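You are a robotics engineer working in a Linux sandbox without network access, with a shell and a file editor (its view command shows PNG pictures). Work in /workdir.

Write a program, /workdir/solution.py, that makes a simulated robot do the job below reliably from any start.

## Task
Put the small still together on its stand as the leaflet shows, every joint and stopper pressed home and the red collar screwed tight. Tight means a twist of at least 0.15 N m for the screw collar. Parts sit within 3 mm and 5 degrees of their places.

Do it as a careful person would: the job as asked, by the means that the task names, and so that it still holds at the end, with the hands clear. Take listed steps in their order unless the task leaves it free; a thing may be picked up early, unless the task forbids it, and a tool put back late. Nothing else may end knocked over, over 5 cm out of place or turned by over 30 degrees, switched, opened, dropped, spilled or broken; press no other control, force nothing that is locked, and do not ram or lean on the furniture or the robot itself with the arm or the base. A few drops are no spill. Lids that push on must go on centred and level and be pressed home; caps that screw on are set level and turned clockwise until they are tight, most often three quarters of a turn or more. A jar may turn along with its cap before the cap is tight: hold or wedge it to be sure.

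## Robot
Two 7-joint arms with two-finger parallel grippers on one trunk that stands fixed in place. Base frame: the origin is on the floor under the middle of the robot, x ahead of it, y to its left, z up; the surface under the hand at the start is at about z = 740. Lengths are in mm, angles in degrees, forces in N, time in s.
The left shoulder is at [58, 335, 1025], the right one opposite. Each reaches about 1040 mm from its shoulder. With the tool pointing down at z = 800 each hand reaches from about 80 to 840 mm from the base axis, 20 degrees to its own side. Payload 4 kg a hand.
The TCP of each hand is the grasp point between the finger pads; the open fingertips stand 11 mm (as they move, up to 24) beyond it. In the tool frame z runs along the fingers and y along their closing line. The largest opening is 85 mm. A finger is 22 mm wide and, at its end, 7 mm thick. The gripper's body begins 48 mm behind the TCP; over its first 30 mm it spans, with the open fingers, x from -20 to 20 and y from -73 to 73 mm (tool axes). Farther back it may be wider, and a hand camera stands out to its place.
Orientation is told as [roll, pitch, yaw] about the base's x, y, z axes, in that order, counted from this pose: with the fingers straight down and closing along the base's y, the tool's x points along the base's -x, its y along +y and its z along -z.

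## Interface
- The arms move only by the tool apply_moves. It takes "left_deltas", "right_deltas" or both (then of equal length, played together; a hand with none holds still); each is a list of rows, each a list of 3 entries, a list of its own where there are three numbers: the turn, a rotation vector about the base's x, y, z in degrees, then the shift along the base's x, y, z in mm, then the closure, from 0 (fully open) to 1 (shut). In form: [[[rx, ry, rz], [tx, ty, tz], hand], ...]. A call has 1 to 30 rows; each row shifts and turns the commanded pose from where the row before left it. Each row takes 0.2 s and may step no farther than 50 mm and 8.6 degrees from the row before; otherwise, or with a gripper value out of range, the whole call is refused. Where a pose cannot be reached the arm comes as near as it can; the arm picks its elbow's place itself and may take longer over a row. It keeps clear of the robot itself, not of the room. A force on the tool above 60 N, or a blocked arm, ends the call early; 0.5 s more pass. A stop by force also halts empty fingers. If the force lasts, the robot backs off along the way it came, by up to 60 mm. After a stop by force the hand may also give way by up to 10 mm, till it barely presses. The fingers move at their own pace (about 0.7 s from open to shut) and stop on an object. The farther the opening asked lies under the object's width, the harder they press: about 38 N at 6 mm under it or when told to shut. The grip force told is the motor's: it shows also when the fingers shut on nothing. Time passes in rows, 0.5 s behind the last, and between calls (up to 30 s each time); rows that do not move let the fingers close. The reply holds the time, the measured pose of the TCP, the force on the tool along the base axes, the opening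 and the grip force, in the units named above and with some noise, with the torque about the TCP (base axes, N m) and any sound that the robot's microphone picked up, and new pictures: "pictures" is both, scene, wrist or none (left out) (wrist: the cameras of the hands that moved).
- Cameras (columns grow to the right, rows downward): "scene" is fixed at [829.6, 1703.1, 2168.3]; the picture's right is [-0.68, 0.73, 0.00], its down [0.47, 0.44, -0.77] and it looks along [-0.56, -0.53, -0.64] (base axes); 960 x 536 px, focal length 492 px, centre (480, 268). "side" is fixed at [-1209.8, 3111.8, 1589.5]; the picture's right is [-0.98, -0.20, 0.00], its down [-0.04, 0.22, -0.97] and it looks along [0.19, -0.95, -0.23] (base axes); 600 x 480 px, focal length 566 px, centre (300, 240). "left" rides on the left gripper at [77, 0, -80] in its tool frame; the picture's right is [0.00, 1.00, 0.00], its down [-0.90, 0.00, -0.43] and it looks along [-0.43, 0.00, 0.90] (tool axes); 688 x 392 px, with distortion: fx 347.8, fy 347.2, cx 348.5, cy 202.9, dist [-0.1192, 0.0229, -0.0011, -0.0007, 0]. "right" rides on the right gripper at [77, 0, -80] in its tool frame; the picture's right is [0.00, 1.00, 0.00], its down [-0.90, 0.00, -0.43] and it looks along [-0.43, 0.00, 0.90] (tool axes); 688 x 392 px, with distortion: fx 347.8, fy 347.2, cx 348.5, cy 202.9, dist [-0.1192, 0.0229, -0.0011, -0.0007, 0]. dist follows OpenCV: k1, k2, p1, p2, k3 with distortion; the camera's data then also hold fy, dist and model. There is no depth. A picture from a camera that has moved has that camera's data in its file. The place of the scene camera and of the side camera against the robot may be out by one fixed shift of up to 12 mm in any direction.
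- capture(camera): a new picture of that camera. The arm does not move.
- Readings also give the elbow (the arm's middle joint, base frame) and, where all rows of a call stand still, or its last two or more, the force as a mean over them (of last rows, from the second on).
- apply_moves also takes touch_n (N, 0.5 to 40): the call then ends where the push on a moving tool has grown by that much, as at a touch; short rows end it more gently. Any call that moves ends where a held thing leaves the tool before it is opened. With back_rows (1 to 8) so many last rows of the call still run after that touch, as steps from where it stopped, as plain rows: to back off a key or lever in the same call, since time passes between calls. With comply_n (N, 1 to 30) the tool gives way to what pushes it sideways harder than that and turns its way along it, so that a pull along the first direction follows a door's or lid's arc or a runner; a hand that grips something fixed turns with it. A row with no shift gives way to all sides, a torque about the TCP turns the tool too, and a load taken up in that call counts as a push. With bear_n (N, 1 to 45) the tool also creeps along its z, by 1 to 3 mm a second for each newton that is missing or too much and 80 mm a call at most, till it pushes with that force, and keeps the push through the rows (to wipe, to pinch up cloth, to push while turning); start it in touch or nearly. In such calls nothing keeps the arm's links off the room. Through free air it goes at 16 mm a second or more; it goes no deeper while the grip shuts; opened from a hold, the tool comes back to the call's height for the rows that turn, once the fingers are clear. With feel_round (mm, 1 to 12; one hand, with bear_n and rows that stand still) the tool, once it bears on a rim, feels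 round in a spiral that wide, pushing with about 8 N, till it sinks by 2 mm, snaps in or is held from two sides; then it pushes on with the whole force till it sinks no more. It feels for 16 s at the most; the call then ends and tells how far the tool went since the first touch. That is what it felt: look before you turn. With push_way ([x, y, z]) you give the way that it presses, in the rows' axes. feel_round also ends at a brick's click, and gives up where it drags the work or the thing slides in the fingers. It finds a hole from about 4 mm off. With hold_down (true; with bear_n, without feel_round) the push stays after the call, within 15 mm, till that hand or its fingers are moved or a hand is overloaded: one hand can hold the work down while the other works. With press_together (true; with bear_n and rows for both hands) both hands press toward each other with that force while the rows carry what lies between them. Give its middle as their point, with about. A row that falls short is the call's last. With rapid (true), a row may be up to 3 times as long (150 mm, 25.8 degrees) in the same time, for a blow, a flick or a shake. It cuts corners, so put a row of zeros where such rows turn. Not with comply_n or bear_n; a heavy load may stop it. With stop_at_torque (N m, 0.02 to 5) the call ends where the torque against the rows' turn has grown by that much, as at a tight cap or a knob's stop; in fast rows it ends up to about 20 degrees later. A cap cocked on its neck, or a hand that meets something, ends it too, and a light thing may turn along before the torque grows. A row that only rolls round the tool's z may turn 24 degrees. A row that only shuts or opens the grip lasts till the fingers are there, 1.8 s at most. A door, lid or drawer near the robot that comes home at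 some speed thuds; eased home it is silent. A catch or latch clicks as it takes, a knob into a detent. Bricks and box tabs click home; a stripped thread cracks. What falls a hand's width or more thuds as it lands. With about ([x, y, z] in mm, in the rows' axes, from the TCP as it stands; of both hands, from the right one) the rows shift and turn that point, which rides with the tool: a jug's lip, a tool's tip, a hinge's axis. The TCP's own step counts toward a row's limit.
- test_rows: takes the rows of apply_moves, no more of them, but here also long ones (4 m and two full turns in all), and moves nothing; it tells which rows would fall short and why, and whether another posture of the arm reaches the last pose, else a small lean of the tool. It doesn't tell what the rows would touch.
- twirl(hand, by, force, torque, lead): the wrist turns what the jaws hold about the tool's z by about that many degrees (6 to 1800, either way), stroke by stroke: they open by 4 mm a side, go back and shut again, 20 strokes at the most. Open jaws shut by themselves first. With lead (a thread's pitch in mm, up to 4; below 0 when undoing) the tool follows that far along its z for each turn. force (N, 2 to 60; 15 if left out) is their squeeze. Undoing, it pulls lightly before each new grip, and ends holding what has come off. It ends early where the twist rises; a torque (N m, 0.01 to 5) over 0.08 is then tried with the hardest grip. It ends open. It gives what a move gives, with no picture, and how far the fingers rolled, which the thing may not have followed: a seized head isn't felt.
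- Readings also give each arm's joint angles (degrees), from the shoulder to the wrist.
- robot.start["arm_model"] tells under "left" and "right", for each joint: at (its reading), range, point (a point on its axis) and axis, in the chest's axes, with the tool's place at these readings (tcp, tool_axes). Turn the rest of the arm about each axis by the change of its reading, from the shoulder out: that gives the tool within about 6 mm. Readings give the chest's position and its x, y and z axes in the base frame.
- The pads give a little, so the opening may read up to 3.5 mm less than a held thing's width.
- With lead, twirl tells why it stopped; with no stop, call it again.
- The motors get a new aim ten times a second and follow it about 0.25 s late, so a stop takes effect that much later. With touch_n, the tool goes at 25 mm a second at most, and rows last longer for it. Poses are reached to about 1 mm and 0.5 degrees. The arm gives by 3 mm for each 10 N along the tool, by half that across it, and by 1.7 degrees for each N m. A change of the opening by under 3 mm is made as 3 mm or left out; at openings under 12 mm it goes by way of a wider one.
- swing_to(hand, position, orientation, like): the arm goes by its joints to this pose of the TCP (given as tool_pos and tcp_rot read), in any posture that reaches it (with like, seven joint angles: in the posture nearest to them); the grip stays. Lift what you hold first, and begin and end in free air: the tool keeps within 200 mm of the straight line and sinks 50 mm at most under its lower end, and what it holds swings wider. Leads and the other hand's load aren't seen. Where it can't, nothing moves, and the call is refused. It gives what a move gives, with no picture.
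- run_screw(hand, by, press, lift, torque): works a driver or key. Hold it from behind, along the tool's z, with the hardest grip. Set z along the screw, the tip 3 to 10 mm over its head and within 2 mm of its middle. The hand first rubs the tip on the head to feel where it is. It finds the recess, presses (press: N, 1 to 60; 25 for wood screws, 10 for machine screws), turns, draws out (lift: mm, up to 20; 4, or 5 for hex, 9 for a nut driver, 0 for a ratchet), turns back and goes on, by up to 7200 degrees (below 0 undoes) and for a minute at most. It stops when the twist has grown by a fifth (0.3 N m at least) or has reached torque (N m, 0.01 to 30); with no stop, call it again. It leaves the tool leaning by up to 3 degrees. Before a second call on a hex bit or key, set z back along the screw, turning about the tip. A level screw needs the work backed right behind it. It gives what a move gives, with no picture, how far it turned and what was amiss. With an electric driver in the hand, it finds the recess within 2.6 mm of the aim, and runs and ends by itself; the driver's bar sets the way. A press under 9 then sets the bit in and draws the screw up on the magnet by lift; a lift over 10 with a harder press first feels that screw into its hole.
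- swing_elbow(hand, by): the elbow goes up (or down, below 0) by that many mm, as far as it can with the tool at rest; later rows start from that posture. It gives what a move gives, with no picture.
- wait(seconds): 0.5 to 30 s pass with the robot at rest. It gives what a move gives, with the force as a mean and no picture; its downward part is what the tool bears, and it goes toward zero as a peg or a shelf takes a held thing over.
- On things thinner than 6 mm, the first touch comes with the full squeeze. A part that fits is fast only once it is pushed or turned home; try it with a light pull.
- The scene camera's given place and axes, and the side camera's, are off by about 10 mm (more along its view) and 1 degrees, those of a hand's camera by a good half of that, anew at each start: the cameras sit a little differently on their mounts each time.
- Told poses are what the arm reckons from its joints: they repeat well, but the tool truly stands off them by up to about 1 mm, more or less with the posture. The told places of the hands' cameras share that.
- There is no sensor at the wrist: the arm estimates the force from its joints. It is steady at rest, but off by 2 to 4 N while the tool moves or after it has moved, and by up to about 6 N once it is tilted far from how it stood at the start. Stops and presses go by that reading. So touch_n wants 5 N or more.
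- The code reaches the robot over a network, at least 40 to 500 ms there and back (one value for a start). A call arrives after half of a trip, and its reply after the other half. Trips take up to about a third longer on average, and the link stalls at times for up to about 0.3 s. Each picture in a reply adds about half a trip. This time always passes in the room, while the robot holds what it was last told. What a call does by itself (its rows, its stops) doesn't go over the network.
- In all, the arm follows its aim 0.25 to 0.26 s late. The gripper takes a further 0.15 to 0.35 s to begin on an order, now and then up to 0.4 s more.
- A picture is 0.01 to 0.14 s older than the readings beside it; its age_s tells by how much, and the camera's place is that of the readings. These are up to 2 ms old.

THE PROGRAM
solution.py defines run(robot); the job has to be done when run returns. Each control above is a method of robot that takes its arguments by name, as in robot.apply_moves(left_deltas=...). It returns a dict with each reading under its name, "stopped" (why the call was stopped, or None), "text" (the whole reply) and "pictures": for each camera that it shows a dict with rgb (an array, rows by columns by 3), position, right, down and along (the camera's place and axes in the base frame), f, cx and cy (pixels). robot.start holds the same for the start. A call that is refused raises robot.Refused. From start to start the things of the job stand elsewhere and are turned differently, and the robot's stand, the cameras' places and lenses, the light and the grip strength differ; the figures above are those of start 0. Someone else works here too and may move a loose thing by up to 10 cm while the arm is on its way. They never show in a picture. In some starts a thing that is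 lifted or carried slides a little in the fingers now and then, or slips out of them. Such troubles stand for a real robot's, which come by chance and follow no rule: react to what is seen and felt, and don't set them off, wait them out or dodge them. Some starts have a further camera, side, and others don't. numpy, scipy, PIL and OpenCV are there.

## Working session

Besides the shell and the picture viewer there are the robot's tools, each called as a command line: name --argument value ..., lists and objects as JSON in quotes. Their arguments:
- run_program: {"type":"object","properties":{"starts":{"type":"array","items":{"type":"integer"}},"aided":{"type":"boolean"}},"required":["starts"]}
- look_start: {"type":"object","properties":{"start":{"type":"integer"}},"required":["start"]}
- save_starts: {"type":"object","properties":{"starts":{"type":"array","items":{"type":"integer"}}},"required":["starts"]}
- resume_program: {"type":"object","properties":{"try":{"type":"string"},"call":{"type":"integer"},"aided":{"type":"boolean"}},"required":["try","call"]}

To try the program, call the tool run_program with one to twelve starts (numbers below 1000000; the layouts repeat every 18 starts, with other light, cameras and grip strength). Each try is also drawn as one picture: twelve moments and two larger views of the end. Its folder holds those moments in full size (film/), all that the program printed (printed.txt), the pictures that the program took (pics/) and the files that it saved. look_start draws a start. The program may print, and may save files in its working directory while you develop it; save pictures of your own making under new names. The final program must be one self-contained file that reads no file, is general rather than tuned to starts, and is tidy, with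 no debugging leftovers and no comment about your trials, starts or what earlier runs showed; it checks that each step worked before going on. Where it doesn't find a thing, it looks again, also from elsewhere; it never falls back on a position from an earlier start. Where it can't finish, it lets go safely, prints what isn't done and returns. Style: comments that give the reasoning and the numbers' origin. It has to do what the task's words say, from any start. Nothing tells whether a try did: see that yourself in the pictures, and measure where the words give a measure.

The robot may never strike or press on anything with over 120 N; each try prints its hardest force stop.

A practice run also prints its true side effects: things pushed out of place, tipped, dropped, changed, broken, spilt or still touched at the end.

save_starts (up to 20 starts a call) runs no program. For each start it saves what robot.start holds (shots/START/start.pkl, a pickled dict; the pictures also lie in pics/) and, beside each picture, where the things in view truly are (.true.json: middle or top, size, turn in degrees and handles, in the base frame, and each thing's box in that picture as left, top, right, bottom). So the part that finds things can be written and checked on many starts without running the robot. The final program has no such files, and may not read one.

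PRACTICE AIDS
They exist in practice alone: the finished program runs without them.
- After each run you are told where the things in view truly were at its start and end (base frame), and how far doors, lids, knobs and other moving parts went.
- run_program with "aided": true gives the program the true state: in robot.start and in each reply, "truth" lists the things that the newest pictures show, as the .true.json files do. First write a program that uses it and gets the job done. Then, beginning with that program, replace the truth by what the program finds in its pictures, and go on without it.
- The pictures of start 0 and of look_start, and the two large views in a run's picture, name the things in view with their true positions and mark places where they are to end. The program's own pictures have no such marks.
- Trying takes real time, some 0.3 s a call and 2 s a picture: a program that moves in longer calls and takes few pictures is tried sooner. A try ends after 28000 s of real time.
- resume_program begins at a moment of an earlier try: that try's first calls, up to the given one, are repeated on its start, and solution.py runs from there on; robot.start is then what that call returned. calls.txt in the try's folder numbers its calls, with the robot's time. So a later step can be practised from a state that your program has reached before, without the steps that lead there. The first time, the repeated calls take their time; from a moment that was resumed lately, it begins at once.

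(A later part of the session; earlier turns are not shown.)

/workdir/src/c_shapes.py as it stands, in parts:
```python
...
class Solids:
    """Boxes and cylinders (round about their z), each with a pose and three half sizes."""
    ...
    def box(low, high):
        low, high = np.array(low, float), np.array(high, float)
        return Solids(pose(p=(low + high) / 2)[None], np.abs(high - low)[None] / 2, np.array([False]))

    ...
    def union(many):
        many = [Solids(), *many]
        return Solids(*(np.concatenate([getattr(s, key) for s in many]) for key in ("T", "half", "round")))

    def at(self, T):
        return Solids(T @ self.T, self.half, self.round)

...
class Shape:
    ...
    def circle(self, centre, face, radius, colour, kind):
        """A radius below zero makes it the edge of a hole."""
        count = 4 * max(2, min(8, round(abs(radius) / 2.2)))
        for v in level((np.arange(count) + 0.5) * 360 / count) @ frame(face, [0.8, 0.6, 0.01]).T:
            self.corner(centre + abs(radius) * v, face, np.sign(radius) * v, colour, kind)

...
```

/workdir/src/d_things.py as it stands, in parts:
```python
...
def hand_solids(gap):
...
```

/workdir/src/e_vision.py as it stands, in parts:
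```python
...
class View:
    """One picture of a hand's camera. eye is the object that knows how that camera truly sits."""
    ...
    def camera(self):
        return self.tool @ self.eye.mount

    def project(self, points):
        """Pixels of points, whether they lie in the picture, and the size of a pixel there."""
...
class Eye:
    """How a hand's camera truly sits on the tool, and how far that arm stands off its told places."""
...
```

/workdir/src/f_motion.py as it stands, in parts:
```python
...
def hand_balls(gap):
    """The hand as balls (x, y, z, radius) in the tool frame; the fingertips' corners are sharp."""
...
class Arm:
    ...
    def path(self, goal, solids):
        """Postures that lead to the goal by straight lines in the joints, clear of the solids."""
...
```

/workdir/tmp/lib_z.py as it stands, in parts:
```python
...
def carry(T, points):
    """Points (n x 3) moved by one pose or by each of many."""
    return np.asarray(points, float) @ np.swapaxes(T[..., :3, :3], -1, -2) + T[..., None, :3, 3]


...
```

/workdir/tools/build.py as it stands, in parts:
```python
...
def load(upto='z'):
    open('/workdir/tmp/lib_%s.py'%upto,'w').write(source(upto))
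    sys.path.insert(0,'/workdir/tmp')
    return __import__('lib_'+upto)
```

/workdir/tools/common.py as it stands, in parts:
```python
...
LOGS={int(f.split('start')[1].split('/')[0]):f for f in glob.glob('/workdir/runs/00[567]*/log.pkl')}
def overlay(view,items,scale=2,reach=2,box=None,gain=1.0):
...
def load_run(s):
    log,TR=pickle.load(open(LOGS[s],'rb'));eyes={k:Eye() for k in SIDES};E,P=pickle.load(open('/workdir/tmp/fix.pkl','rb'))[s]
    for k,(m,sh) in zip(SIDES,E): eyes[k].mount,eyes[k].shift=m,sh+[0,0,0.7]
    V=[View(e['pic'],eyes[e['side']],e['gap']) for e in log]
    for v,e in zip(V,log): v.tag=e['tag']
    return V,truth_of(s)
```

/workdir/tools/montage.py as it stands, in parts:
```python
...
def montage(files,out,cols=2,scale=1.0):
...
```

```bash
cd /workdir; cat src/e_vision.py
```

```text
# ---------------------------------------------------------------- seeing

class View:
    """One picture of a hand's camera. eye is the object that knows how that camera truly sits."""

    def __init__(self, picture, eye, gap):
        self.rgb, self.eye, self.gap = np.ascontiguousarray(picture["rgb"]), eye, gap
        self.lens = [picture["f"], picture["fy"], picture["cx"], picture["cy"], *picture["dist"]]
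        self.told = pose(frame(picture["along"], picture["right"]), picture["position"]) @ inverse(CAMERA)
        self.grey = eye.grey

    @property
    def tool(self):
        return shifted(self.told, self.eye.shift)

    @property
    def camera(self):
        return self.tool @ self.eye.mount

    def project(self, points):
        """Pixels of points, whether they lie in the picture, and the size of a pixel there."""
        fx, fy, cx, cy, k1, k2, p1, p2, _ = self.lens
        C = self.camera
        x, y, depth = np.moveaxis((points - C[:3, 3]) @ C[:3, :3], -1, 0)
        x, y = x / np.maximum(depth, 1), y / np.maximum(depth, 1)
        r2 = x * x + y * y
        bulge = 1 + k1 * r2 + k2 * r2 * r2
        u = cx + fx * (x * bulge + 2 * p1 * x * y + p2 * (r2 + 2 * x * x))
        v = cy + fy * (y * bulge + 2 * p2 * x * y + p1 * (r2 + 2 * y * y))
        rows, columns = self.rgb.shape[:2]
        inside = (depth > 30) & (r2 < 2.2) & (u > 3) & (v > 3) & (u < columns - 4) & (v < rows - 4)
        return np.stack([u, v], -1), inside, depth / fx

    def sample(self, pixels):
        flat = np.clip(pixels, -9, 2000).reshape(-1, pixels.shape[-2], 2).astype(np.float32)
        parts = [cv2.remap(self.rgb, flat[i:i + 30000], None, cv2.INTER_LINEAR, borderMode=cv2.BORDER_REPLICATE)
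                 for i in range(0, len(flat), 30000)]
        return np.concatenate(parts).reshape(pixels.shape[:-1] + (3,)).astype(np.float32)

    def cover(self, solids):
        """The mask of the pixels that these solids cover."""
        fx, fy, cx, cy, *dist = self.lens
        rows, columns = self.rgb.shape[:2]
        pixels = np.dstack(np.meshgrid(np.arange(1.5, columns, 4), np.arange(1.5, rows, 4)))
        rays = cv2.undistortPoints(pixels.reshape(-1, 1, 2), np.array([[fx, 0, cx], [0, fy, cy], [0, 0, 1]]), np.array(dist))
        ends = carry(self.camera, 2000 * np.pad(rays[:, 0], ((0, 0), (0, 1)), constant_values=1))
        hit = solids.cross(self.camera[:3, 3], ends, grow=1.5).reshape(pixels.shape[:2])
        return cv2.resize(hit.astype(np.float32), (columns, rows)) > 0.2

    def classify(self, bench):
        """Gives each pixel one bit for each colour that it may have, judged against the bench's grey."""
        self.blind = self.cover(hand_solids(self.gap).at(self.tool))
        on_bench = self.cover(bench) & ~self.blind
        light = np.log(cv2.GaussianBlur(self.rgb, (0, 0), 0.8).astype(np.float32) + 10)
        seen = light[::4, ::4][on_bench[::4, ::4]]
        if len(seen) > 500:
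            # The table is the most common colour there and is darker than the things that cover it.
            self.eye.grey = np.median(seen[seen.sum(1) <= np.percentile(seen.sum(1), 70)], 0)
        self.grey = self.eye.grey
        light -= self.grey.astype(np.float32)
        bright = light.mean(-1)
        hue = light - bright[..., None]
        strength = np.linalg.norm(hue, axis=-1)
        # Sheen and shadows change the table's brightness slowly, so that is followed from place to place.
        small, plain, around = bright[::4, ::4], ((strength < 0.15) & on_bench)[::4, ::4], 0.0
        for _ in range(6):
            weight = (plain & (np.abs(small - around) < 0.15)).astype(np.float32)
            around = cv2.GaussianBlur(weight * small, (0, 0), 5) / (cv2.GaussianBlur(weight, (0, 0), 5) + 0.02)
        bright -= cv2.resize(around, bright.shape[::-1])
        tests = [hue @ unit(v).astype(np.float32) > np.maximum(0.97 * strength, 0.65 if name == "copper" else 0.25)
                 for name, v in HUES.items()]
        tests += [(bright > 0.17) & (strength < 0.25), (bright < -0.25) & (strength < 0.3)]
        self.classes = sum(test.astype(np.uint16) << bit for bit, test in enumerate(tests))
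        self.unknown = np.where(on_bench, 0, 0xFFFF).astype(np.uint16)


class Eye:
    """How a hand's camera truly sits on the tool, and how far that arm stands off its told places."""

    def __init__(self):
        self.mount, self.shift, self.grey = CAMERA.copy(), np.zeros(3), np.log([110.0, 115.0, 125.0])


MIX = np.array(list(MIXES.values()), np.float32)


def find_edges(shape, T, view, reach, screens=None):
    """Looks for the edges of a shape at each of the poses T within reach pixels of where they should be.
    Gives for each edge point its place, its way out, how far out the edge was found, that finding's
    weight, and whether the point can be seen at all."""
    eye = view.camera[:3, 3]
    points, ways, shows, colours, groups = shape.outline(carry(inverse(T), [eye])[:, 0])
    points, ways = points @ np.swapaxes(T[:, :3, :3], 1, 2) + T[:, None, :3, 3], ways @ np.swapaxes(T[:, :3, :3], 1, 2)
    pixels, inside, size = view.project(points)
    shows &= inside
    if screens is not None:
        shows[shows] = ~screens.cross(points[shows], eye, grow=1.0)
    offset, weight = np.zeros((2,) + shows.shape)
    if shows.any():
        step = view.project(points[shows] + size[shows, None] * ways[shows])[0] - pixels[shows]
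        line = view.sample(pixels[shows][:, None] + np.arange(-reach - 2, reach + 3)[:, None] * step[:, None])
        # Dividing by the line's own mean takes out the exposure and the colour cast.
        colours = np.broadcast_to(colours, shows.shape)[shows]
        glare = np.log(line[:, -2:].mean(1) + 10).mean(1) > view.grey.mean() + 0.5
        line = np.einsum("nsc,nc->ns", line, MIX[colours] / (line.mean(1) + 15))
        fall = line[:, :-2] - line[:, 2:]
        # Before the white stand or leaflet, frosted glass may as well be the darker side of its edge.
        either = glare & (colours == COLOURS.index("white")) & bool(shape.rods)
        fall[either] = np.abs(fall[either])
        peak = (fall[:, 1:-1] >= fall[:, :-2]) & (fall[:, 1:-1] >= fall[:, 2:])
        nearness = np.exp(-0.5 * (np.arange(-reach, reach + 1) / (0.5 + 0.6 * reach)) ** 2)
        best = np.argmax(peak * np.minimum(fall[:, 1:-1], 0.6 + 0.1 * fall[:, 1:-1]) * nearness, 1)
        rows = np.arange(len(best))
        a, b, c = (fall[rows, best + k] for k in range(3))
        offset[shows] = (best - reach + np.clip((c - a) / np.maximum(2 * (2 * b - a - c), 1e-3), -0.5, 0.5)) * size[shows]
        weight[shows] = peak[rows, best] * np.clip((b - 0.08) / 0.2, 0, 1)
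    return Edges(points, ways, offset, weight, shows, size, groups)


@dataclass
class Edges:
    points: np.ndarray
    ways: np.ndarray
    offset: np.ndarray
    weight: np.ndarray
    shows: np.ndarray
    size: np.ndarray
    groups: np.ndarray

    def agreement(self, within):
        """The weights, lowered where an edge lies more than so many pixels off."""
        return self.weight / (1 + (self.offset / (within * self.size)) ** 2) ** 2

    def slopes(self, about):
        """How each offset changes with a turn (in radians) about that point and with a shift."""
        return np.concatenate([np.cross(self.points - about[..., None, :], self.ways), self.ways], -1)


def nudged(T, step, about):
    R = turn(np.degrees(step[..., :3]))
    return pose(R, step[..., 3:] + about - np.einsum("...ij,...j->...i", R, about)) @ T


def twist(T, T0, point):
    """The turn (in radians) from T0 to T and the shift of a point that rides with them."""
    R = T[..., :3, :3] @ np.swapaxes(T0[..., :3, :3], -1, -2)
    return np.concatenate([np.radians(turn_of(R)), (carry(T, [point]) - carry(T0, [point]))[..., 0, :]], -1)


def doubt(tilt, yaw, across, up):
    """The information matrix of a pose that is unsure by so many degrees and mm."""
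    return np.diag(1 / np.array([*np.radians([tilt, tilt, yaw]), across, across, up]) ** 2)


def fit(shape, T, views, sure, screens=None, reaches=(6, 4, 3, 2, 2)):
    """Moves each of the poses T till the shape's edges lie on those of the pictures; sure is the
    information on the poses given. Returns the poses, and for each and each group of edges the count
    of points that agree and of those that could be seen."""
    T0, T = T, T.copy()
    hands = [Solids.union([hand_solids(v.gap).at(v.tool), screens or Solids()]) for v in views]
    for i, reach in enumerate((*reaches, 1)):
        middle = carry(T, [shape.middle])[:, 0]
        A = np.broadcast_to(sure, (len(T), 6, 6)).copy()
        b = -np.einsum("nij,nj->ni", A, twist(T, T0, shape.middle))
        agree, seen = np.zeros((2, len(T), shape.groups))
        for view, hand in zip(views, hands):
            near = view.project(carry(T, shape.solids.T[:, :3, 3]))[1].any(1)
            if near.any():
                e = find_edges(shape, T[near], view, reach, hand)
                J, w = e.slopes(middle[near]), e.agreement(0.5 + 0.5 * reach) / e.size ** 2
                A[near] += np.swapaxes(J * w[..., None], 1, 2) @ J
                b[near] += np.einsum("npi,np->ni", J, w * e.offset)
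                member = np.eye(shape.groups)[e.groups]
                agree[near] += e.agreement(2.0) @ member
                seen[near] += e.shows @ member
        if i == len(reaches):
            return T, agree, seen
        # The small damping keeps ways that no edge tells about, such as a round part's roll, from drifting.
        T = nudged(T, np.linalg.solve(A + doubt(10, 10, 5, 5), b[..., None])[..., 0], middle)


class Volume:
    """How well the pictures agree, cell by cell above the table, that a colour is there."""
    CELL = 4.0

    def __init__(self, views, low, high):
        self.views, self.low, self.layers = views, np.array(low, float), {}
        self.grid = np.stack(np.meshgrid(*(np.arange(a, b, self.CELL) for a, b in zip(low, high)), indexing="ij"), -1)

    def layer(self, colour, height):
        """The score of each cell in the layer with that number, from 0 to 1."""
        if colour.startswith("not "):
            return 1 - self.layer(colour[4:], height)
        if height not in self.layers:
            points = np.dstack([self.grid, np.full(self.grid.shape[:2], height * self.CELL)])
            self.layers[height] = bits = []
            for view in self.views:
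                pixels, inside, _ = view.project(points)
                u, v = np.round(pixels[inside]).astype(int).T
                bits.append((inside, view.classes[v, u] & ~view.unknown[v, u], ~view.unknown[v, u]))
        if (colour, height) not in self.layers:
            yes, known = np.zeros((2,) + self.grid.shape[:2], np.float32)
            for inside, classes, told in self.layers[height]:
                yes[inside] += classes >> COLOURS.index(colour) & 1
                known[inside] += told >> COLOURS.index(colour) & 1
            self.layers[colour, height] = cv2.GaussianBlur((yes + 0.1) / (known + 0.3), (3, 3), 0.6)
        return self.layers[colour, height]

    def guesses(self, shape, rest, yaws, count):
        """The most likely places of a shape that rests in this way, each with the share of probes met."""
        local, turned = np.array([p for p, _ in shape.probes], float), spin(yaws) @ rest
        heights = np.round(carry(rest, local)[:, 2] / self.CELL).astype(int)
        layers = [self.layer(colour, h) for (_, colour), h in zip(shape.probes, heights)]
        wanted = np.array([colour in COLOURS for _, colour in shape.probes])
        scores, poses = [], []
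        # Three probes take turns to lead, since the place of one may be hidden.
        for lead in np.flatnonzero(wanted)[np.unique(np.linspace(0, wanted.sum() - 8, 3).astype(int) // 4 * 4)]:
            cells, first = np.argwhere(layers[lead] > 0.45), carry(turned, local[[lead]]) * (1, 1, 0)
            met = np.zeros((2, len(cells), len(yaws)), np.float32)
            for k, offset in enumerate(np.round((carry(turned, local) - first)[..., :2] / self.CELL).swapaxes(0, 1)):
                i, j = np.moveaxis(np.clip(cells[:, None] + offset.astype(int), 0, np.array(layers[k].shape) - 1), -1, 0)
                met[int(wanted[k])] += layers[k][i, j] / np.sum(wanted == wanted[k])
            cell, yaw = np.unravel_index(np.argsort(-met[0] * met[1], axis=None)[:1500], met[0].shape)
            scores.append(met.prod(0)[cell, yaw])
            poses.append(shifted(turned[yaw], np.pad(self.low + cells[cell] * self.CELL, ((0, 0), (0, 1))) - first[yaw, 0]))
        T = np.concatenate(poses)
        marks, score, found = carry(T, shape.marks), np.concatenate(scores), []
        while len(found) < count and score.max(initial=0) > 0.2:
            k = np.argmax(score)
            found.append((score[k], T[k]))
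            score = score * (np.linalg.norm(marks - marks[k], axis=-1).max(-1) > 9)
        return found


def calibrate(views, things, reaches=(8, 6, 4, 3, 2, 2, 2)):
    """Fits both cameras' mounts, both arms' shifts and the poses of these things (pairs of shape and
    pose) to all views at once. The hand's own fingers tell where its camera sits, the things seen from
    several places how it is turned. Returns the poses."""
    eyes = list({id(v.eye): v.eye for v in views}.values())
    poses = [T for _, T in things]
    count = 9 * len(eyes) + 6 * len(things)
    for reach in reaches:
        A, b = np.zeros((count, count)), np.zeros(count)
        for view in views:
            k, R, place = 9 * eyes.index(view.eye), view.tool[:3, :3], view.camera[:3, 3]
            hand = hand_solids(view.gap).at(view.tool)
            for i, (shape, T) in enumerate([(finger_shape(view.gap), view.tool), *zip((s for s, _ in things), poses)]):
                e = find_edges(shape, T[None], view, reach, hand if i else None)
                J = np.zeros((e.offset.shape[1], count))
                J[:, k:k + 6] = -(e.slopes(place[None])[0].reshape(-1, 2, 3) @ R).reshape(-1, 6)
                if i:
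                    J[:, k + 6:k + 9] = -e.ways[0]
                    J[:, 9 * len(eyes) + 6 * i - 6:][:, :6] = e.slopes(T[None, :3, 3])[0]
                w = (e.agreement(0.5 + 0.5 * reach) / e.size ** 2)[0]
                A, b = A + (J.T * w) @ J, b + (J.T * w) @ e.offset[0]
        for n, eye in enumerate(eyes):
            # The task gives about 6 mm and 0.6 degrees for a mount and 1 mm for an arm.
            k = 9 * n
            A[k:k + 9, k:k + 9] += block_diag(doubt(0.6, 0.6, 6, 6), np.eye(3) * 2)
            b[k:k + 9] -= np.concatenate([doubt(0.6, 0.6, 6, 6) @ twist(eye.mount, CAMERA, (0, 0, 0)), 2 * eye.shift])
        for n, T in enumerate(poses):
            k = 9 * len(eyes) + 6 * n
            A[k:k + 6, k:k + 6] += doubt(0.02, 5, 10, 10)
            b[k:k + 3] -= doubt(0.02, 5, 10, 10)[:3, :3] @ np.cross(Z, T[:3, 2])
        step = np.linalg.solve(A, b)
        for n, eye in enumerate(eyes):
            eye.mount = nudged(eye.mount, step[9 * n:9 * n + 6], eye.mount[:3, 3])
            eye.shift = eye.shift + step[9 * n + 6:9 * n + 9]
        poses = [nudged(T, s, T[:3, 3]) for T, s in zip(poses, step[9 * len(eyes):].reshape(-1, 6))]
    return poses


def rough_mount(view):
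    """A first guess at the camera's place from the open fingers: the shift that puts most of their
    edges on edges of the picture, out of all within 12 mm."""
    shape = finger_shape(view.gap)
    shifts = np.array(list(itertools.product(np.arange(-12, 12.1, 2.0), repeat=3)))
    e = find_edges(shape, view.tool @ pose(p=-shifts), view, 4)
    view.eye.mount = shifted(view.eye.mount, shifts[np.argmax(e.agreement(6).sum(1))])


def resting(shape, R, floor):
    """The pose in which a shape, so turned, touches a level floor."""
    return pose(R, (0, 0, floor - (shape.hull @ R.T)[:, 2].min()))


def usual_rests(name, table):
    """The ways in which a part stands or lies by itself, on the table or in its rack."""
    shape = PARTS[name]
    turns = [np.eye(3)]
    if name in BRANCHED:
        turns += [turn([90, 0, 0]), turn([-90, 0, 0]), turn([0, BRANCHED[name], 0])]
    elif name not in SQUAT:
        turns.append(turn([0, LYING_TILT.get(name, 90), 0]))
    rests = [resting(shape, R, table) for R in turns]
    return rests + ([pose(p=(0, 0, table + IN_RACK[name]))] if name in IN_RACK else [])


def odd_rests(name, table):
    """All other ways, in steps that the edge fit can bridge: leaning, or up on something."""
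    rolls = np.arange(0, 360, 30.0) if name in BRANCHED else [0.0]
    return [resting(PARTS[name], turn([0, tilt, 0]) @ turn([0, 0, roll]), table + up)
            for tilt in np.arange(0, 181, 15.0) for roll in (rolls if 0 < tilt < 180 else [0.0]) for up in (0, 8, 16, 24)]


def colour_match(shape, T, views):
    """For each pose, the share of its probes that show their colour in the views."""
    points = carry(T, [p for p, colour in shape.probes if colour in COLOURS])
    bits = np.array([COLOURS.index(colour) for _, colour in shape.probes if colour in COLOURS])
    yes, known = np.zeros((2, len(T)))
    for view in views:
        pixels, inside, _ = view.project(points)
        u, v = np.moveaxis(np.round(pixels * inside[..., None]).astype(int), -1, 0)
        inside &= ~view.blind[v, u]
        yes += (inside * (view.classes[v, u] >> bits & 1)).sum(1)
        known += inside.sum(1)
    return yes / (known + 1)


def search(shape, volume, rests, sure, screens, yaws=np.arange(0, 360, 5.0), most=24):
    """Poses of a shape in the volume's views, the best first, each with a score from 0 to 1."""
    guesses = sorted((g for rest in rests for g in volume.guesses(shape, rest, yaws, 6)), key=lambda g: -g[0])
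    if not guesses:
        return []
    T0 = np.array([T for _, T in guesses[:most]])
    T, agree, seen = fit(shape, T0, volume.views, sure, screens)
    # A fit that had to leave its rest by far has taken another thing for this one.
    strain = np.einsum("ni,ij,nj->n", *(lambda t: (t, sure, t))(twist(T, T0, shape.middle)))
    score = np.exp(np.log((agree + 1) / (seen + 6)).mean(1)) * np.sqrt(colour_match(shape, T, volume.views)) / (1 + strain / 60)
    return [(score[i], T[i]) for i in np.argsort(-score)]


def core(name, T):
    """Points along the middle lines of a part's pieces."""
    return carry(T, [r.a + t * (r.b - r.a) for r in PARTS[name].rods for t in (0.2, 0.5, 0.8)])


def share_out(candidates, taken):
    """Picks for each part its best pose that doesn't run through what is taken. The frosted joints of
    all glass parts look alike, so parts that explain more of them come first."""
    chosen = {}
    for score, name, T in sorted(candidates, key=lambda c: -c[0] * (1 + 0.3 * PARTS[c[1]].groups)):
        if name not in chosen and taken.distance(core(name, T)).min() > -2:
            chosen[name] = score, T
            taken = Solids.union([taken, PARTS[name].solids.at(T)])
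    return chosen
```

```bash
cd /workdir; cat src/f_motion.py; cat tmp/exp1.py; cat tmp/k.py; cat tools/common.py tools/mk.py tools/build.py
```

```text
# ---------------------------------------------------------------- moving

class Trouble(Exception):
    """A step didn't work out; the text says how."""


def hand_balls(gap):
    """The hand as balls (x, y, z, radius) in the tool frame; the fingertips' corners are sharp."""
    tip, balls = fingertip(gap), []
    for s in (1, -1):
        y = gap / 2
        balls += [(x, s * (y + 3.75), tip - z, 3.75) for x in (-7.3, 0, 7.3) for z in (3.75, 11, 18, 26, 34)]
        balls += [(x, s * (y + out), tip - 0.7, 0.7) for x in (-10, 10) for out in (0.7, 6.5)]
        balls += [(x, s * (y + 9.5), tip - z, 4.5) for x in (-4, 4) for z in (10, 18, 26, 34)]
        balls += [(x, s * (y + out), tip - z, 9) for x in (-11, 0, 11) for out, z in ((9.2, 46), (23, 52))]
        balls += [(x, s * (y + 20 + (85 - gap) * k), tip - z, 12) for x in (-8, 8) for k, z in ((0.1, 68), (0.2, 88))]
    balls += [(x, y, -76, 11) for x in (-9, 9) for y in (-18, 0, 18)]
    balls += [(0, 0, -z, r) for z, r in ((112, 42), (140, 46), (175, 48), (215, 48), (260, 48))]
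    balls += [(x, y, -z, 22) for x, z in ((80, 95), (55, 120)) for y in (-48, -24, 0, 24, 48)]
    return np.array(balls)


def part_balls(name):
    """A part as a row of balls along each of its pieces."""
    return np.array([(*p, max(r.ra, r.rb)) for r in PARTS[name].rods
                     for p in np.linspace(r.a, r.b, 2 + int(np.linalg.norm(r.b - r.a) / 15))])


def room_for(balls, T, solids, far=40.0):
    """The least distance to the solids of the balls, carried by each of the poses."""
    T, best = np.asarray(T), []
    for some in np.array_split(T.reshape(-1, 4, 4), 1 + T.size * len(balls) // 1_000_000):
        best.append((solids.distance(carry(some, balls[:, :3]), far + 50) - balls[:, 3]).min(-1))
    return np.minimum(np.concatenate(best), far).reshape(T.shape[:-2])


def between(T0, T1, share):
    """Poses at these shares of the straight way from T0 to T1."""
    share = np.asarray(share, float)[..., None]
    return pose(turn(share * turn_of(T1[:3, :3] @ T0[:3, :3].T)) @ T0[:3, :3], T0[:3, 3] + share * (T1[:3, 3] - T0[:3, 3]))


class Arm:
    """One arm with its hand and camera. All poses here are true ones: told poses plus the eye's shift."""
    SWIVELS = np.array([0, 20, -20, 45, -45, 70, -70.0])

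    def __init__(self, robot, side):
        self.robot, self.side, self.sign = robot, side, 1 if side == "left" else -1
        self.kin, self.eye = Kinematics(robot.start, side), Eye()
        self.closure, self.holds, self.grip, self.lag = 0.0, None, None, np.zeros(3)
        self.note(robot.start)

    def note(self, reply):
        self.reply, self.told = reply, told_pose(reply, self.side)
        self.q = np.array(reply[self.side + "_joint angles"], float)
        self.gap, self.force = reply[self.side + "_finger_gap"], np.array(reply[self.side + "_wrist_force"])
        return reply

    @property
    def T(self):
        return shifted(self.told, self.eye.shift + self.lag)

    def view(self):
        view = View(self.robot.capture(camera=self.side)["pictures"][self.side], self.eye, self.gap)
        # The told places of tool and camera differ by one shift, which is averaged here.
        self.lag += 0.3 * (view.told[:3, 3] - self.told[:3, 3] - self.lag)
        return view

    def rows(self, rows, **options):
        rows = [[[float(v) for v in rotation], [float(v) for v in shift], float(self.closure)] for rotation, shift in rows]
        try:
            return self.note(self.robot.apply_moves(**{self.side + "_deltas": rows}, **options))
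        except self.robot.Refused as refusal:
            raise Trouble(f"a move was refused: {refusal}") from None

    def move(self, T, step=20.0, **options):
        """Goes straight to T in rows of at most that many mm."""
        rotation, shift = turn_of(T[:3, :3] @ self.T[:3, :3].T), T[:3, 3] - self.T[:3, 3]
        count = int(min(30, max(1, np.ceil(np.linalg.norm(shift) / step), np.ceil(np.linalg.norm(rotation) / 6))))
        return self.rows([(rotation / count, shift / count)] * count, **options)

    def set_gap(self, gap):
        self.closure = float(np.clip(1 - gap / OPEN, 0, 1))
        return self.rows([((0, 0, 0), (0, 0, 0))])

    def swing(self, q, T=None):
        """Goes by the joints to q, in pieces short enough for swing_to to keep to that line."""
        q0, count = self.q, int(np.ceil(np.abs(q - self.q).max() / 60 + 1e-6))
        for i in range(1, count + 1):
            like = q0 + (q - q0) * i / count
            goal = shifted(T, -self.eye.shift - self.lag) if T is not None and i == count else self.kin.forward(like)[0]
            angles = Rotation.from_matrix(goal[:3, :3] @ TOOL_DOWN).as_euler("xyz", degrees=True)
            try:
                self.note(self.robot.swing_to(hand=self.side, position=goal[:3, 3].tolist(), orientation=angles.tolist(),
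                                              like=like.tolist()))
            except self.robot.Refused as refusal:
                raise Trouble(f"a swing was refused: {refusal}") from None
            if self.reply["stopped"]:
                raise Trouble(f"the {self.side} arm was stopped: {self.reply['stopped']}")

    def solids(self):
        joints = self.kin.forward(self.q)[1][[1, 3, 5]]
        links = [Solids.cylinder(a - 50 * unit(b - a), b + 50 * unit(b - a), 55) for a, b in zip(joints, joints[1:])]
        held = [PARTS[self.holds].solids.at(self.T @ self.grip)] if self.holds else []
        return Solids.union([*links, hand_solids(self.gap).at(self.T), *held])

    def balls(self):
        """The hand and what it holds."""
        if not self.holds:
            return hand_balls(self.gap)
        held = part_balls(self.holds)
        return np.concatenate([hand_balls(self.gap), np.c_[carry(self.grip, held[:, :3]), held[:, 3]]])

    def link_room(self, q, solids):
        """The least distance of upper arm and forearm to the solids, and of the hand to the arm's own foot."""
        T, points, _ = self.kin.forward(q)
        share = np.linspace(0.25, 1, 4)[:, None]
        links = np.concatenate([points[..., [i], :] + share * (points[..., [i + 2], :] - points[..., [i], :]) for i in (1, 3)], -2)
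        foot = Solids.cylinder(self.kin.shoulder - 300 * Z, self.kin.shoulder + 80 * Z, 70)
        own = foot.distance(carry(T, [(0, 0, z) for z in (0, -100, -200, -300)])).min(-1) - 60
        return np.minimum(solids.distance(links, 160).min(-1) - 55, own)

    def reach(self, ways, solids):
        """For each way (n x k poses, gone through by straight moves) the best posture at its first pose,
        and that posture's cost, which is infinite where there is none."""
        swivel, flip = (a.ravel() for a in np.meshgrid(self.SWIVELS, (1, -1)))
        q, ok = self.kin.postures(ways[:, :1], swivel, flip)
        way, kind = np.nonzero(ok)
        cost, now = np.abs(swivel[kind]) / 30, q[way, kind]
        first = now = self.kin.follow(now, ways[way, 0])[0] if len(way) else now
        for k in range(ways.shape[1] if len(way) else 0):
            now, fine = self.kin.follow(now, ways[way, k])
            slack, room = self.kin.slack(now), self.link_room(now, solids)
            # Near a joint's end the arm would swing its elbow out by itself; a straight wrist spins.
            hard = np.maximum(0, 30 - slack) / 6 + np.maximum(0, 70 - room) / 20 + np.maximum(0, 25 - np.abs(now[:, 5])) / 5
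            cost = cost + np.where(fine & (slack > 9) & (room > 30), hard / ways.shape[1], np.inf)
        costs = np.full(ok.shape, np.inf)
        costs[way, kind], q[way, kind] = cost + np.abs(first - self.q).sum(-1) / 400, first
        best = np.argmin(costs, 1)
        return q[np.arange(len(q)), best], costs.min(1)

    def path(self, goal, solids):
        """Postures that lead to the goal by straight lines in the joints, clear of the solids."""
        balls = self.balls()

        def room(q):
            return np.minimum(room_for(balls, self.kin.forward(q)[0], solids), self.link_room(q, solids) - 10)
        ends = np.array([self.q, goal])
        spare = np.minimum(room(ends) - 2, 25)

        def free(a, b):
            q = np.linspace(a, b, 2 + int(np.abs(b - a).max() / 1.5))
            # 25 mm are kept, but less near an end that has less itself.
            need = np.minimum(25, (spare + 0.8 * np.abs(q[:, None] - ends).max(-1)).min(-1))
            return np.all(room(q[::6]) >= need[::6]) and np.all(room(q) >= need)
        if free(*ends):
            return [goal]
        # A tree grows from either end, mostly toward postures with the hand raised, till the two meet.
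        random, trees = np.random.default_rng(0), [[(q, None)] for q in ends]
        for attempt in range(400):
            tree, other = trees[attempt % 2], trees[1 - attempt % 2]
            aim = ends[0] + random.uniform(-0.1, 1.1) * (ends[1] - ends[0]) + random.normal(0, 8 + attempt / 8, 7)
            aim = np.clip(aim - [0, random.uniform(0, 25), 0, 0, 0, 0, 0], self.kin.low + 10, self.kin.high - 10)
            near = min(tree, key=lambda node: np.linalg.norm(node[0] - aim))
            aim = near[0] + (aim - near[0]) * min(1, random.uniform(15, 70) / np.abs(aim - near[0]).max())
            if self.kin.slack(aim) > 5 and free(near[0], aim):
                tree.append((aim, near))
                meet = min(other, key=lambda node: np.linalg.norm(node[0] - aim))
                if free(aim, meet[0]):
                    break
        else:
            raise Trouble(f"no free way for the {self.side} arm")

        def trail(node):
            return [node[0], *trail(node[1])] if node else []
        steps = trail(tree[-1])[::-1] + trail(meet)
        steps, short = steps if tree is trees[0] else steps[::-1], []
        while len(steps) > 1:
            steps = steps[next(i for i in range(len(steps) - 1, 0, -1) if i == 1 or free(steps[0], steps[i])):]
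            short.append(steps[0])
        return short

    def travel(self, q, T, solids):
        *on_the_way, _ = self.path(q, solids)
        for step in on_the_way:
            self.swing(step)
        self.swing(q, T)

import pickle
def run(robot):
    A={s:Arm(robot,s) for s in SIDES};L,R=A['left'],A['right']
    world=Solids.union([Solids.box((200,-700,600),(1100,700,860)),Solids.box((-300,-900,0),(1200,-590,2000)),Solids.box((740,-300,700),(1100,300,1010))])
    def go(a,T):
        o=Solids.union([world,(L if a is R else R).solids()]);q,c=a.reach(T[None,None],o)
        if not np.isfinite(c[0]): print('no',a.side,T[:3,3]);return False
        a.travel(q[0],T,o);return True
    log=[]
    for v in range(3): L.view();R.view()
    go(R,pose(frame([0,1,-0.0],[0,0,1]),[450,-260,1050])@inverse(CAMERA)@pose(p=(0,0,0)))
    for yaw,gap in ((0,85),(90,85),(90,20),(180,20),(-90,40)):
        if go(L,pose(turn([0,0,yaw])@TOOL_DOWN,[450,60,960])):
            L.set_gap(gap);v=R.view();log.append((v,L.T,L.gap,L.q));print(yaw,L.reply['text'][-600:] if yaw==0 else L.gap)
    pickle.dump([(v.rgb,v.lens,v.told,T,g,q) for v,T,g,q in log],open('log.pkl','wb'))
    # commanded vs measured
    L.set_gap(0)
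    world=Solids.box((-300,-900,0),(1200,-590,2000))
    T=pose(turn([0,0,180])@TOOL_DOWN,[330,300,800]);go(L,T)
    def show(t,r): print(t,L.T[:3,3].round(2),L.force,r['stopped'],r['clock'])
    r=L.move(shifted(T,-45*Z),step=2,touch_n=8);show('touch',r);print(r['text'])
    r=L.rows([((0,0,0),(0,0,0))]*3);show('still',r)
    for i in range(3): r=L.rows([((0,0,0),(0,0,-2))]+[((0,0,0),(0,0,0))]*2);show('down2',r)
    r=L.rows([((0,0,0),(0,0,0))]*3);show('still',r)
    r=L.rows([((0,0,0),(0,0,5))]+[((0,0,0),(0,0,0))]*2);show('up5',r)
    r=L.rows([((0,0,0),(0,0,0))]*10,bear_n=20);show('bear',r);print(r['text'])
    r=L.rows([((0,0,0),(0,0,0))]*3);show('still',r)
    r=L.rows([((0,0,0),(0,0,20))]+[((0,0,0),(0,0,0))]*2);show('up20',r)
import sys;sys.path.insert(0,'tools')
from common import *
res={};OUT={}
for s in sorted(LOGS):
    V,TR=load_run(s);S=[v for v in V if v.tag=='survey'];t0=time.time()
    for v in S: v.classify(Solids.box((280,-500,700),(980,500,738)))
    vol=Volume(S,(300,-400),(760,400));F={}
    for n,sh in FIXTURES.items():
        r=search(sh,vol,[pose(p=(0,0,740+4.5*(n=='leaflet')))],doubt(0.02,5,10,3),None,np.arange(-16,17,2.))
        sc,F[n]=r[0];res.setdefault(n,[]).append('%.2f'%sc);c=F['stand'][:2,3]
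        if n=='stand':
            for v in S: v.classify(bench(c))
        for v in S: v.unknown[v.cover(sh.solids.at(F[n]))]|=np.uint16({'stand':1<<COLOURS.index('white')|1<<COLOURS.index('black'),'leaflet':0xffff}.get(n,1<<COLOURS.index('brown')))
        vol=Volume(S,c-(320,605),c+(445,605))
    scr=Solids.union([FIXTURES[n].solids.at(F[n]) for n in F]);scr.half=scr.half-1.5
    OUT[s]=dict(F)
    cand=[(sc,n,T) for n,sh in PARTS.items() for sc,T in search(sh,vol,usual_rests(n,740),doubt(3,10,10,1.5),scr)]
    hole=Solids.union([FIXTURES[n].solids.at(F[n]) for n in ('stand','leaflet')])
    ch=share_out(cand,hole)
    for n,sh in PARTS.items():
        t=TR.get(TRUE[n]);sc,T=ch.get(n,(0,np.eye(4)));d=np.linalg.norm(carry(T,[sh.middle])[0]-t['centre']) if t else 0
        res.setdefault(n,[]).append('%.2f%s%2.0f'%(sc,' ' if d<12 else '!',min(d,99)));OUT[s][n]=T if d<12 else None
    print(s,'%.1f'%(time.time()-t0),end='; ')
print()
for n,v in res.items(): print('%-6s'%n[:6],'|'.join(x.replace('0.','') for x in v))
pickle.dump(OUT,open('tmp/poses.pkl','wb'))
import os
os.environ['OPENBLAS_NUM_THREADS']='1';os.environ['OMP_NUM_THREADS']='1'
import sys,pickle,glob,time
sys.path.insert(0,'/workdir/tools')
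import build
globals().update({k:v for k,v in vars(build.load(os.environ.get('UPTO','z'))).items() if not k.startswith('__')})
from montage import montage
np.set_printoptions(precision=2,suppress=True,linewidth=190)
LOGS={int(f.split('start')[1].split('/')[0]):f for f in glob.glob('/workdir/runs/00[567]*/log.pkl')}
def overlay(view,items,scale=2,reach=2,box=None,gain=1.0):
    im=np.clip(cv2.resize(view.rgb[...,::-1],None,fx=scale,fy=scale,interpolation=cv2.INTER_CUBIC)*gain,0,255).astype(np.uint8)
    for shape,T in items:
        e=find_edges(shape,T[None],view,reach)
        uv=view.project(e.points[0])[0];a=e.agreement(1.5)[0]
        for p,s,w in zip(uv,e.shows[0],a):
            if s: cv2.circle(im,tuple(np.round(((p+0.5)*scale-0.5)*16).astype(int)),16,(0,255,0) if w>0.5 else (0,0,255),-1,cv2.LINE_AA,4)
    if box is not None:
        c,half,size=box;uv,_,px=view.project(np.array(c,float));h=half/px*scale;uv=(uv+0.5)*scale-0.5;s=size/(2*h)
        im=cv2.warpAffine(im,np.array([[s,0,size/2-s*uv[0]],[0,s,size/2-s*uv[1]]]),(size,size),flags=cv2.INTER_LINEAR)
    return im
def bench(c=(570,0)): return Solids.box((c[0]-320,c[1]-603,700),(c[0]+440,c[1]+600,738))
TRUE={"heating block":"heating block","cork mat":"cork mat","flask":"boiling flask","cooling block":"cooling block","column":"fractionating column","receiver":"graduated receiver","gauze":"copper gauze roll","adaptor":"vent adaptor","sleeve":"lagging sleeve","condenser":"coil condenser","drying tube":"drying tube","bridge":"still bridge","plug":"vent plug","bush":"sealing bush","stopper":"joint stopper","collar":"screw collar","thermometer":"stem thermometer"}
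def truth_of(s):
    import json
    T={}
    for f in glob.glob(f'/workdir/shots/{s}/pics/*.true.json'):
        for t in json.load(open(f))['things']: T[t['name']]=t
    if s in LOGS: T.update(pickle.load(open(LOGS[s],'rb'))[1])
    return T
def load_run(s):
    log,TR=pickle.load(open(LOGS[s],'rb'));eyes={k:Eye() for k in SIDES};E,P=pickle.load(open('/workdir/tmp/fix.pkl','rb'))[s]
    for k,(m,sh) in zip(SIDES,E): eyes[k].mount,eyes[k].shift=m,sh+[0,0,0.7]
    V=[View(e['pic'],eyes[e['side']],e['gap']) for e in log]
    for v,e in zip(V,log): v.tag=e['tag']
    return V,truth_of(s)
import sys;sys.path.insert(0,'/workdir/tools')
import build
src=build.source(sys.argv[1] if len(sys.argv)>1 else 'z')+''.join(open(f).read() for f in sys.argv[2:])
compile(src,'solution.py','exec');open('/workdir/solution.py','w').write(src)
import glob,sys,types
def source(upto='z'):
    return ''.join(open(f).read() for f in sorted(glob.glob('/workdir/src/[a-z]_*.py')) if f.split('/')[-1][0]<=upto)
def load(upto='z'):
    open('/workdir/tmp/lib_%s.py'%upto,'w').write(source(upto))
    sys.path.insert(0,'/workdir/tmp')
    return __import__('lib_'+upto)
```

```bash
cd /workdir; sed -i 's/00\[567\]/00[56]/' tools/common.py; cat tools/montage.py; ls runs/007_start0/pics; cat > tmp/h.py <<'E'
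import sys;sys.path.insert(0,'tools')
from common import *
log=pickle.load(open('runs/007_start0/log.pkl','rb'))
E,P=pickle.load(open('/workdir/tmp/fix.pkl','rb'))[0]
eye=Eye();eye.mount,eye.shift=E[1][0],E[1][1]
ims=[]
for rgb,lens,told,T,gap,q in log:
    v=View.__new__(View);v.rgb,v.lens,v.told,v.eye,v.gap=rgb,lens,told,eye,85
    im=cv2.resize(rgb[...,::-1],None,fx=1.4,fy=1.4,interpolation=cv2.INTER_CUBIC);im=np.clip(im*1.4,0,255).astype(np.uint8)
    B=hand_balls(gap);uv,ins,px=v.project(carry(T,B[:,:3]))
    im2=im.copy()
    for p,r,s in zip(uv,B[:,3],px): cv2.circle(im2,tuple(np.round((p+.5)*1.4-.5).astype(int)),int(r/s*1.4),(0,255,0),1,cv2.LINE_AA)
    ims.append(np.hstack([im[:,200:760],im2[:,200:760]]))
cv2.imwrite('tmp/m.png',np.vstack([np.hstack(ims[:2]),np.hstack(ims[2:4])]))
E
python tmp/h.py
```

```text
import sys,cv2,numpy as np
def montage(files,out,cols=2,scale=1.0):
    ims=[cv2.imread(f) if isinstance(f,str) else f for f in files]
    ims=[cv2.resize(i,None,fx=scale,fy=scale,interpolation=cv2.INTER_CUBIC if scale>1 else cv2.INTER_AREA) for i in ims]
    h=max(i.shape[0] for i in ims);w=max(i.shape[1] for i in ims)
    rows=(len(ims)+cols-1)//cols
    M=np.zeros((rows*h,cols*w,3),np.uint8)
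    for k,i in enumerate(ims):
        M[(k//cols)*h:(k//cols)*h+i.shape[0],(k%cols)*w:(k%cols)*w+i.shape[1]]=i
    cv2.imwrite(out,M)
if __name__=='__main__':
    montage(sys.argv[4:],sys.argv[1],int(sys.argv[2]),float(sys.argv[3]))
000_left.json
000_left.png
000_right.json
000_right.png
000_scene.json
000_scene.png
000_side.json
000_side.png
001_left.json
001_left.png
002_right.json
002_right.png
003_left.json
003_left.png
004_right.json
004_right.png
005_left.json
005_left.png
006_right.json
006_right.png
018_right.json
018_right.png
023_right.json
023_right.png
027_right.json
027_right.png
032_right.json
032_right.png
037_right.json
037_right.png
```

View /workdir/tmp/m.png

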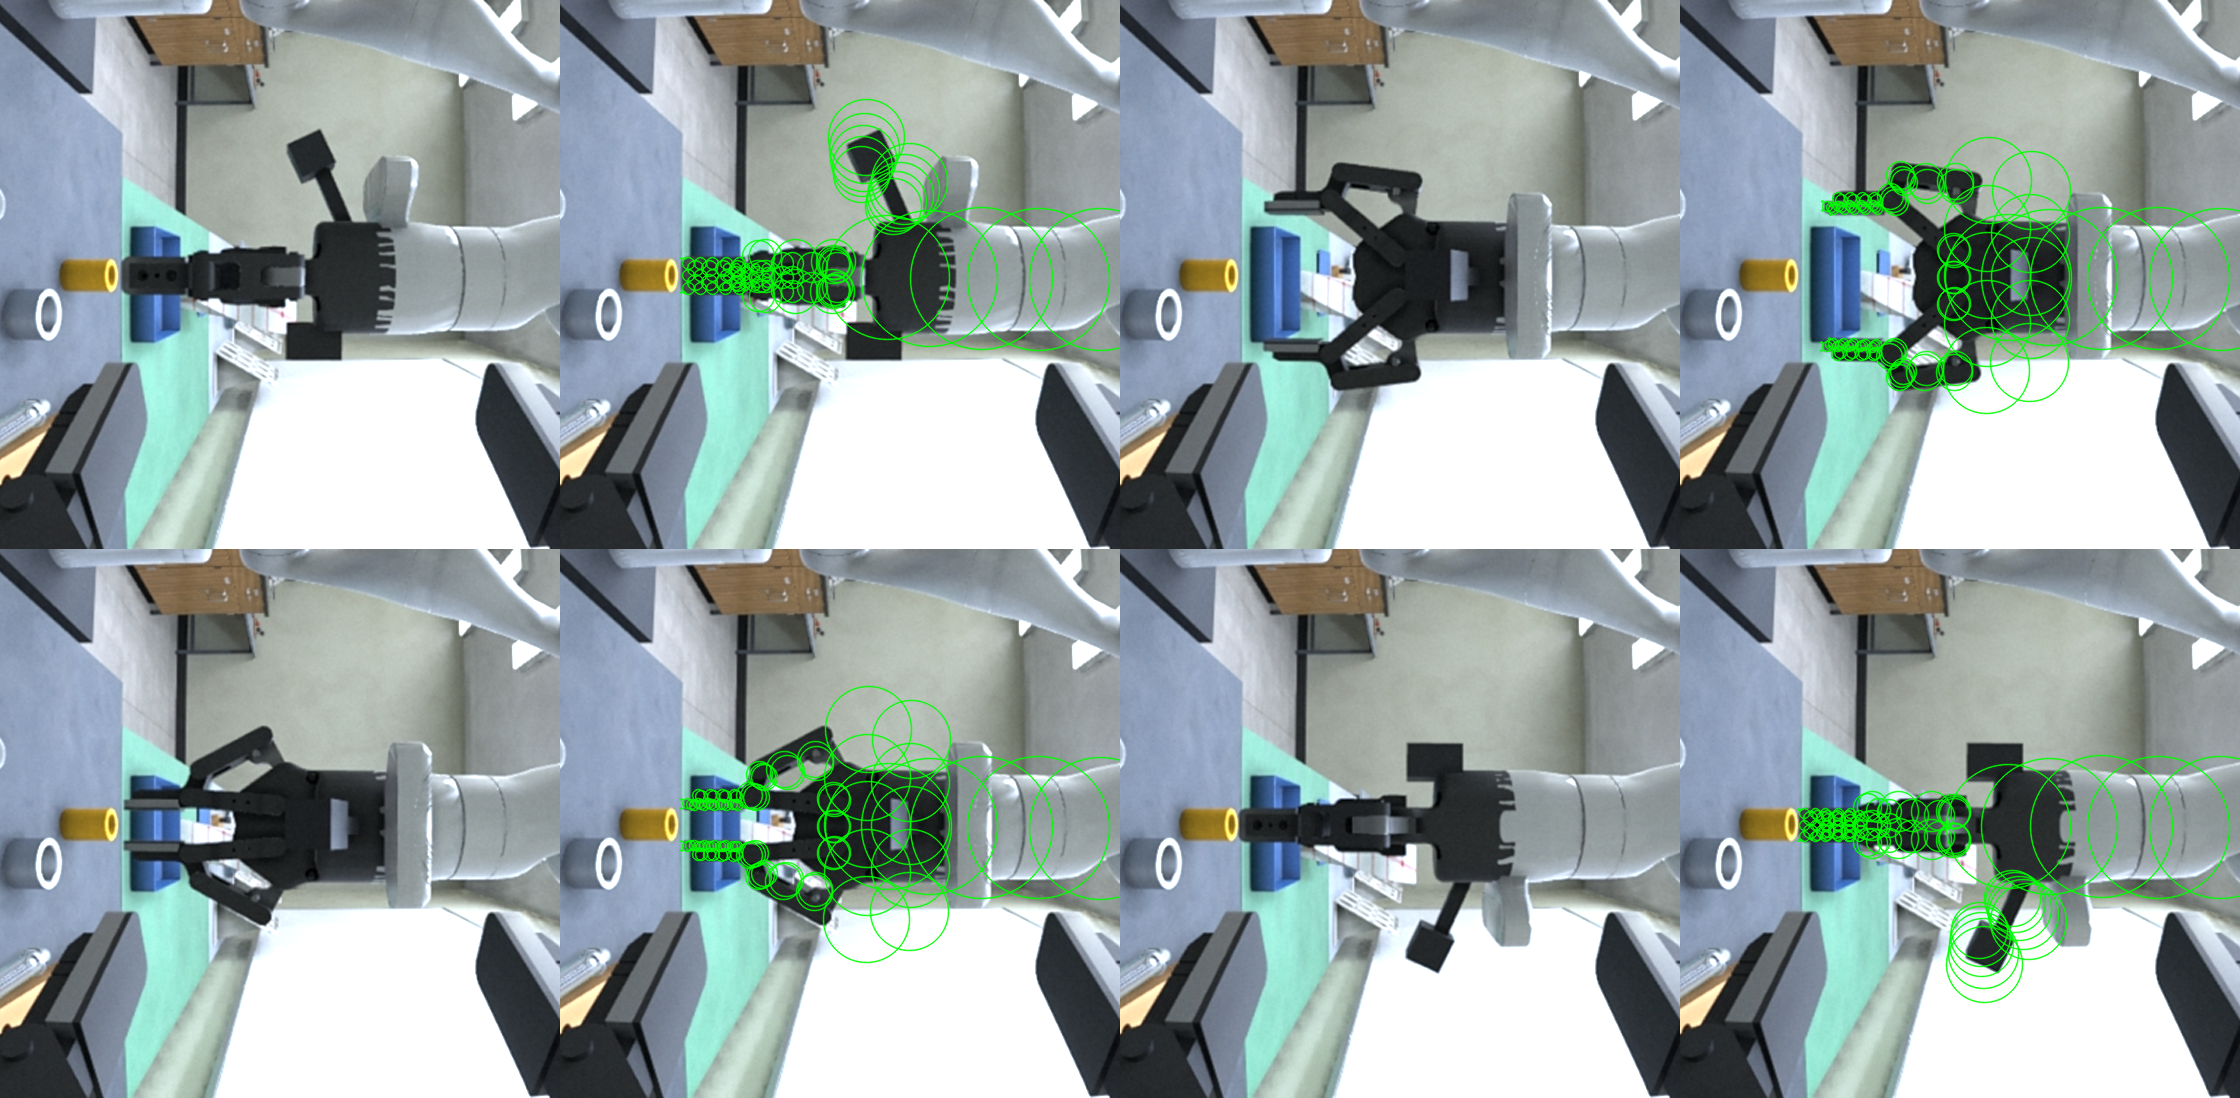

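```bash
cd /workdir; python - <<'E'
import re
s=open('src/f_motion.py').read()
s=s.replace('''    balls += [(0, 0, -z, r) for z, r in ((112, 42), (140, 46), (175, 48), (215, 48), (260, 48))]
    balls += [(x, y, -z, 22) for x, z in ((80, 95), (55, 120)) for y in (-48, -24, 0, 24, 48)]
''','''    balls += [(0, 0, -z, r) for z, r in ((108, 42), (135, 42), (170, 42), (210, 44), (250, 48))]
    # The camera on its stalk, and the housing that stands out behind it.
    balls += [(80, -10, -95, 20), (80, 10, -95, 20), (53, 0, -110, 13), *((52, y, -150, 24) for y in (-28, 0, 28))]
''')
s=s.replace('''        return Solids.union([*links, hand_solids(self.gap).at(self.T), *held])
''','''        camera = Solids.union([Solids.box((35, -22, -118), (97, 22, -78)), Solids.box((30, -44, -170), (72, 44, -130))])
        return Solids.union([*links, hand_solids(self.gap).at(self.T), camera.at(self.T), *held])
''')
open('src/f_motion.py','w').write(s)
E
cat > tmp/h.py <<'E'
import sys;sys.path.insert(0,'tools')
from common import *
P=pickle.load(open('tmp/poses.pkl','rb'));ims=[]
for s in sorted(LOGS):
    V,TR=load_run(s);T=P[s]['condenser']
    if T is None: continue
    c=carry(T,[(0,0,55)])[0];vs=sorted([v for v in V if v.project(c)[1] and v.tag=='survey'],key=lambda v:np.linalg.norm(v.project(c)[0]-(344,170)))
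    print(s,TR['coil condenser'].get('turn'),T[:3,2].round(2),c.round())
    for v in vs[:2]: ims.append(overlay(v,[],2,box=(c,75,240),gain=1.2))
montage(ims,'tmp/m.png',8)
print(TR['coil condenser'])
E
python tmp/h.py
```

```text
0 None [0.59 0.81 0.  ] [ 520. -445.  756.]
1 None [ 0.89 -0.46  0.01] [ 661. -451.  757.]
2 None [ 0.97 -0.23  0.01] [ 388. -275.  757.]
3 None [-0.99 -0.17  0.01] [ 384. -169.  757.]
4 None [-0.  0.  1.] [ 739. -190.  795.]
5 None [-0.86 -0.51  0.01] [ 623. -103.  756.]
6 None [-0.6 -0.8  0. ] [ 467. -277.  757.]
7 None [ 0.83 -0.56  0.02] [ 886. -240.  757.]
8 None [ 0.   -0.01  1.  ] [ 561. -198.  795.]
9 None [-0.11  0.99  0.  ] [ 757. -130.  756.]
10 None [-0.99 -0.12  0.01] [ 420. -216.  756.]
11 None [ 0.88  0.48 -0.  ] [ 683. -171.  756.]
12 None [1.   0.09 0.01] [ 563. -481.  757.]
13 None [ 0.   -0.01  1.  ] [ 605. -208.  795.]
{'name': 'coil condenser', 'centre': [609.0, -202.0, 794.0], 'size': [32.0, 46.0, 109.0], 'yaw': -24.0, 'tilt': 0, 'foot_top_z': [740.0, 849.0]}
```

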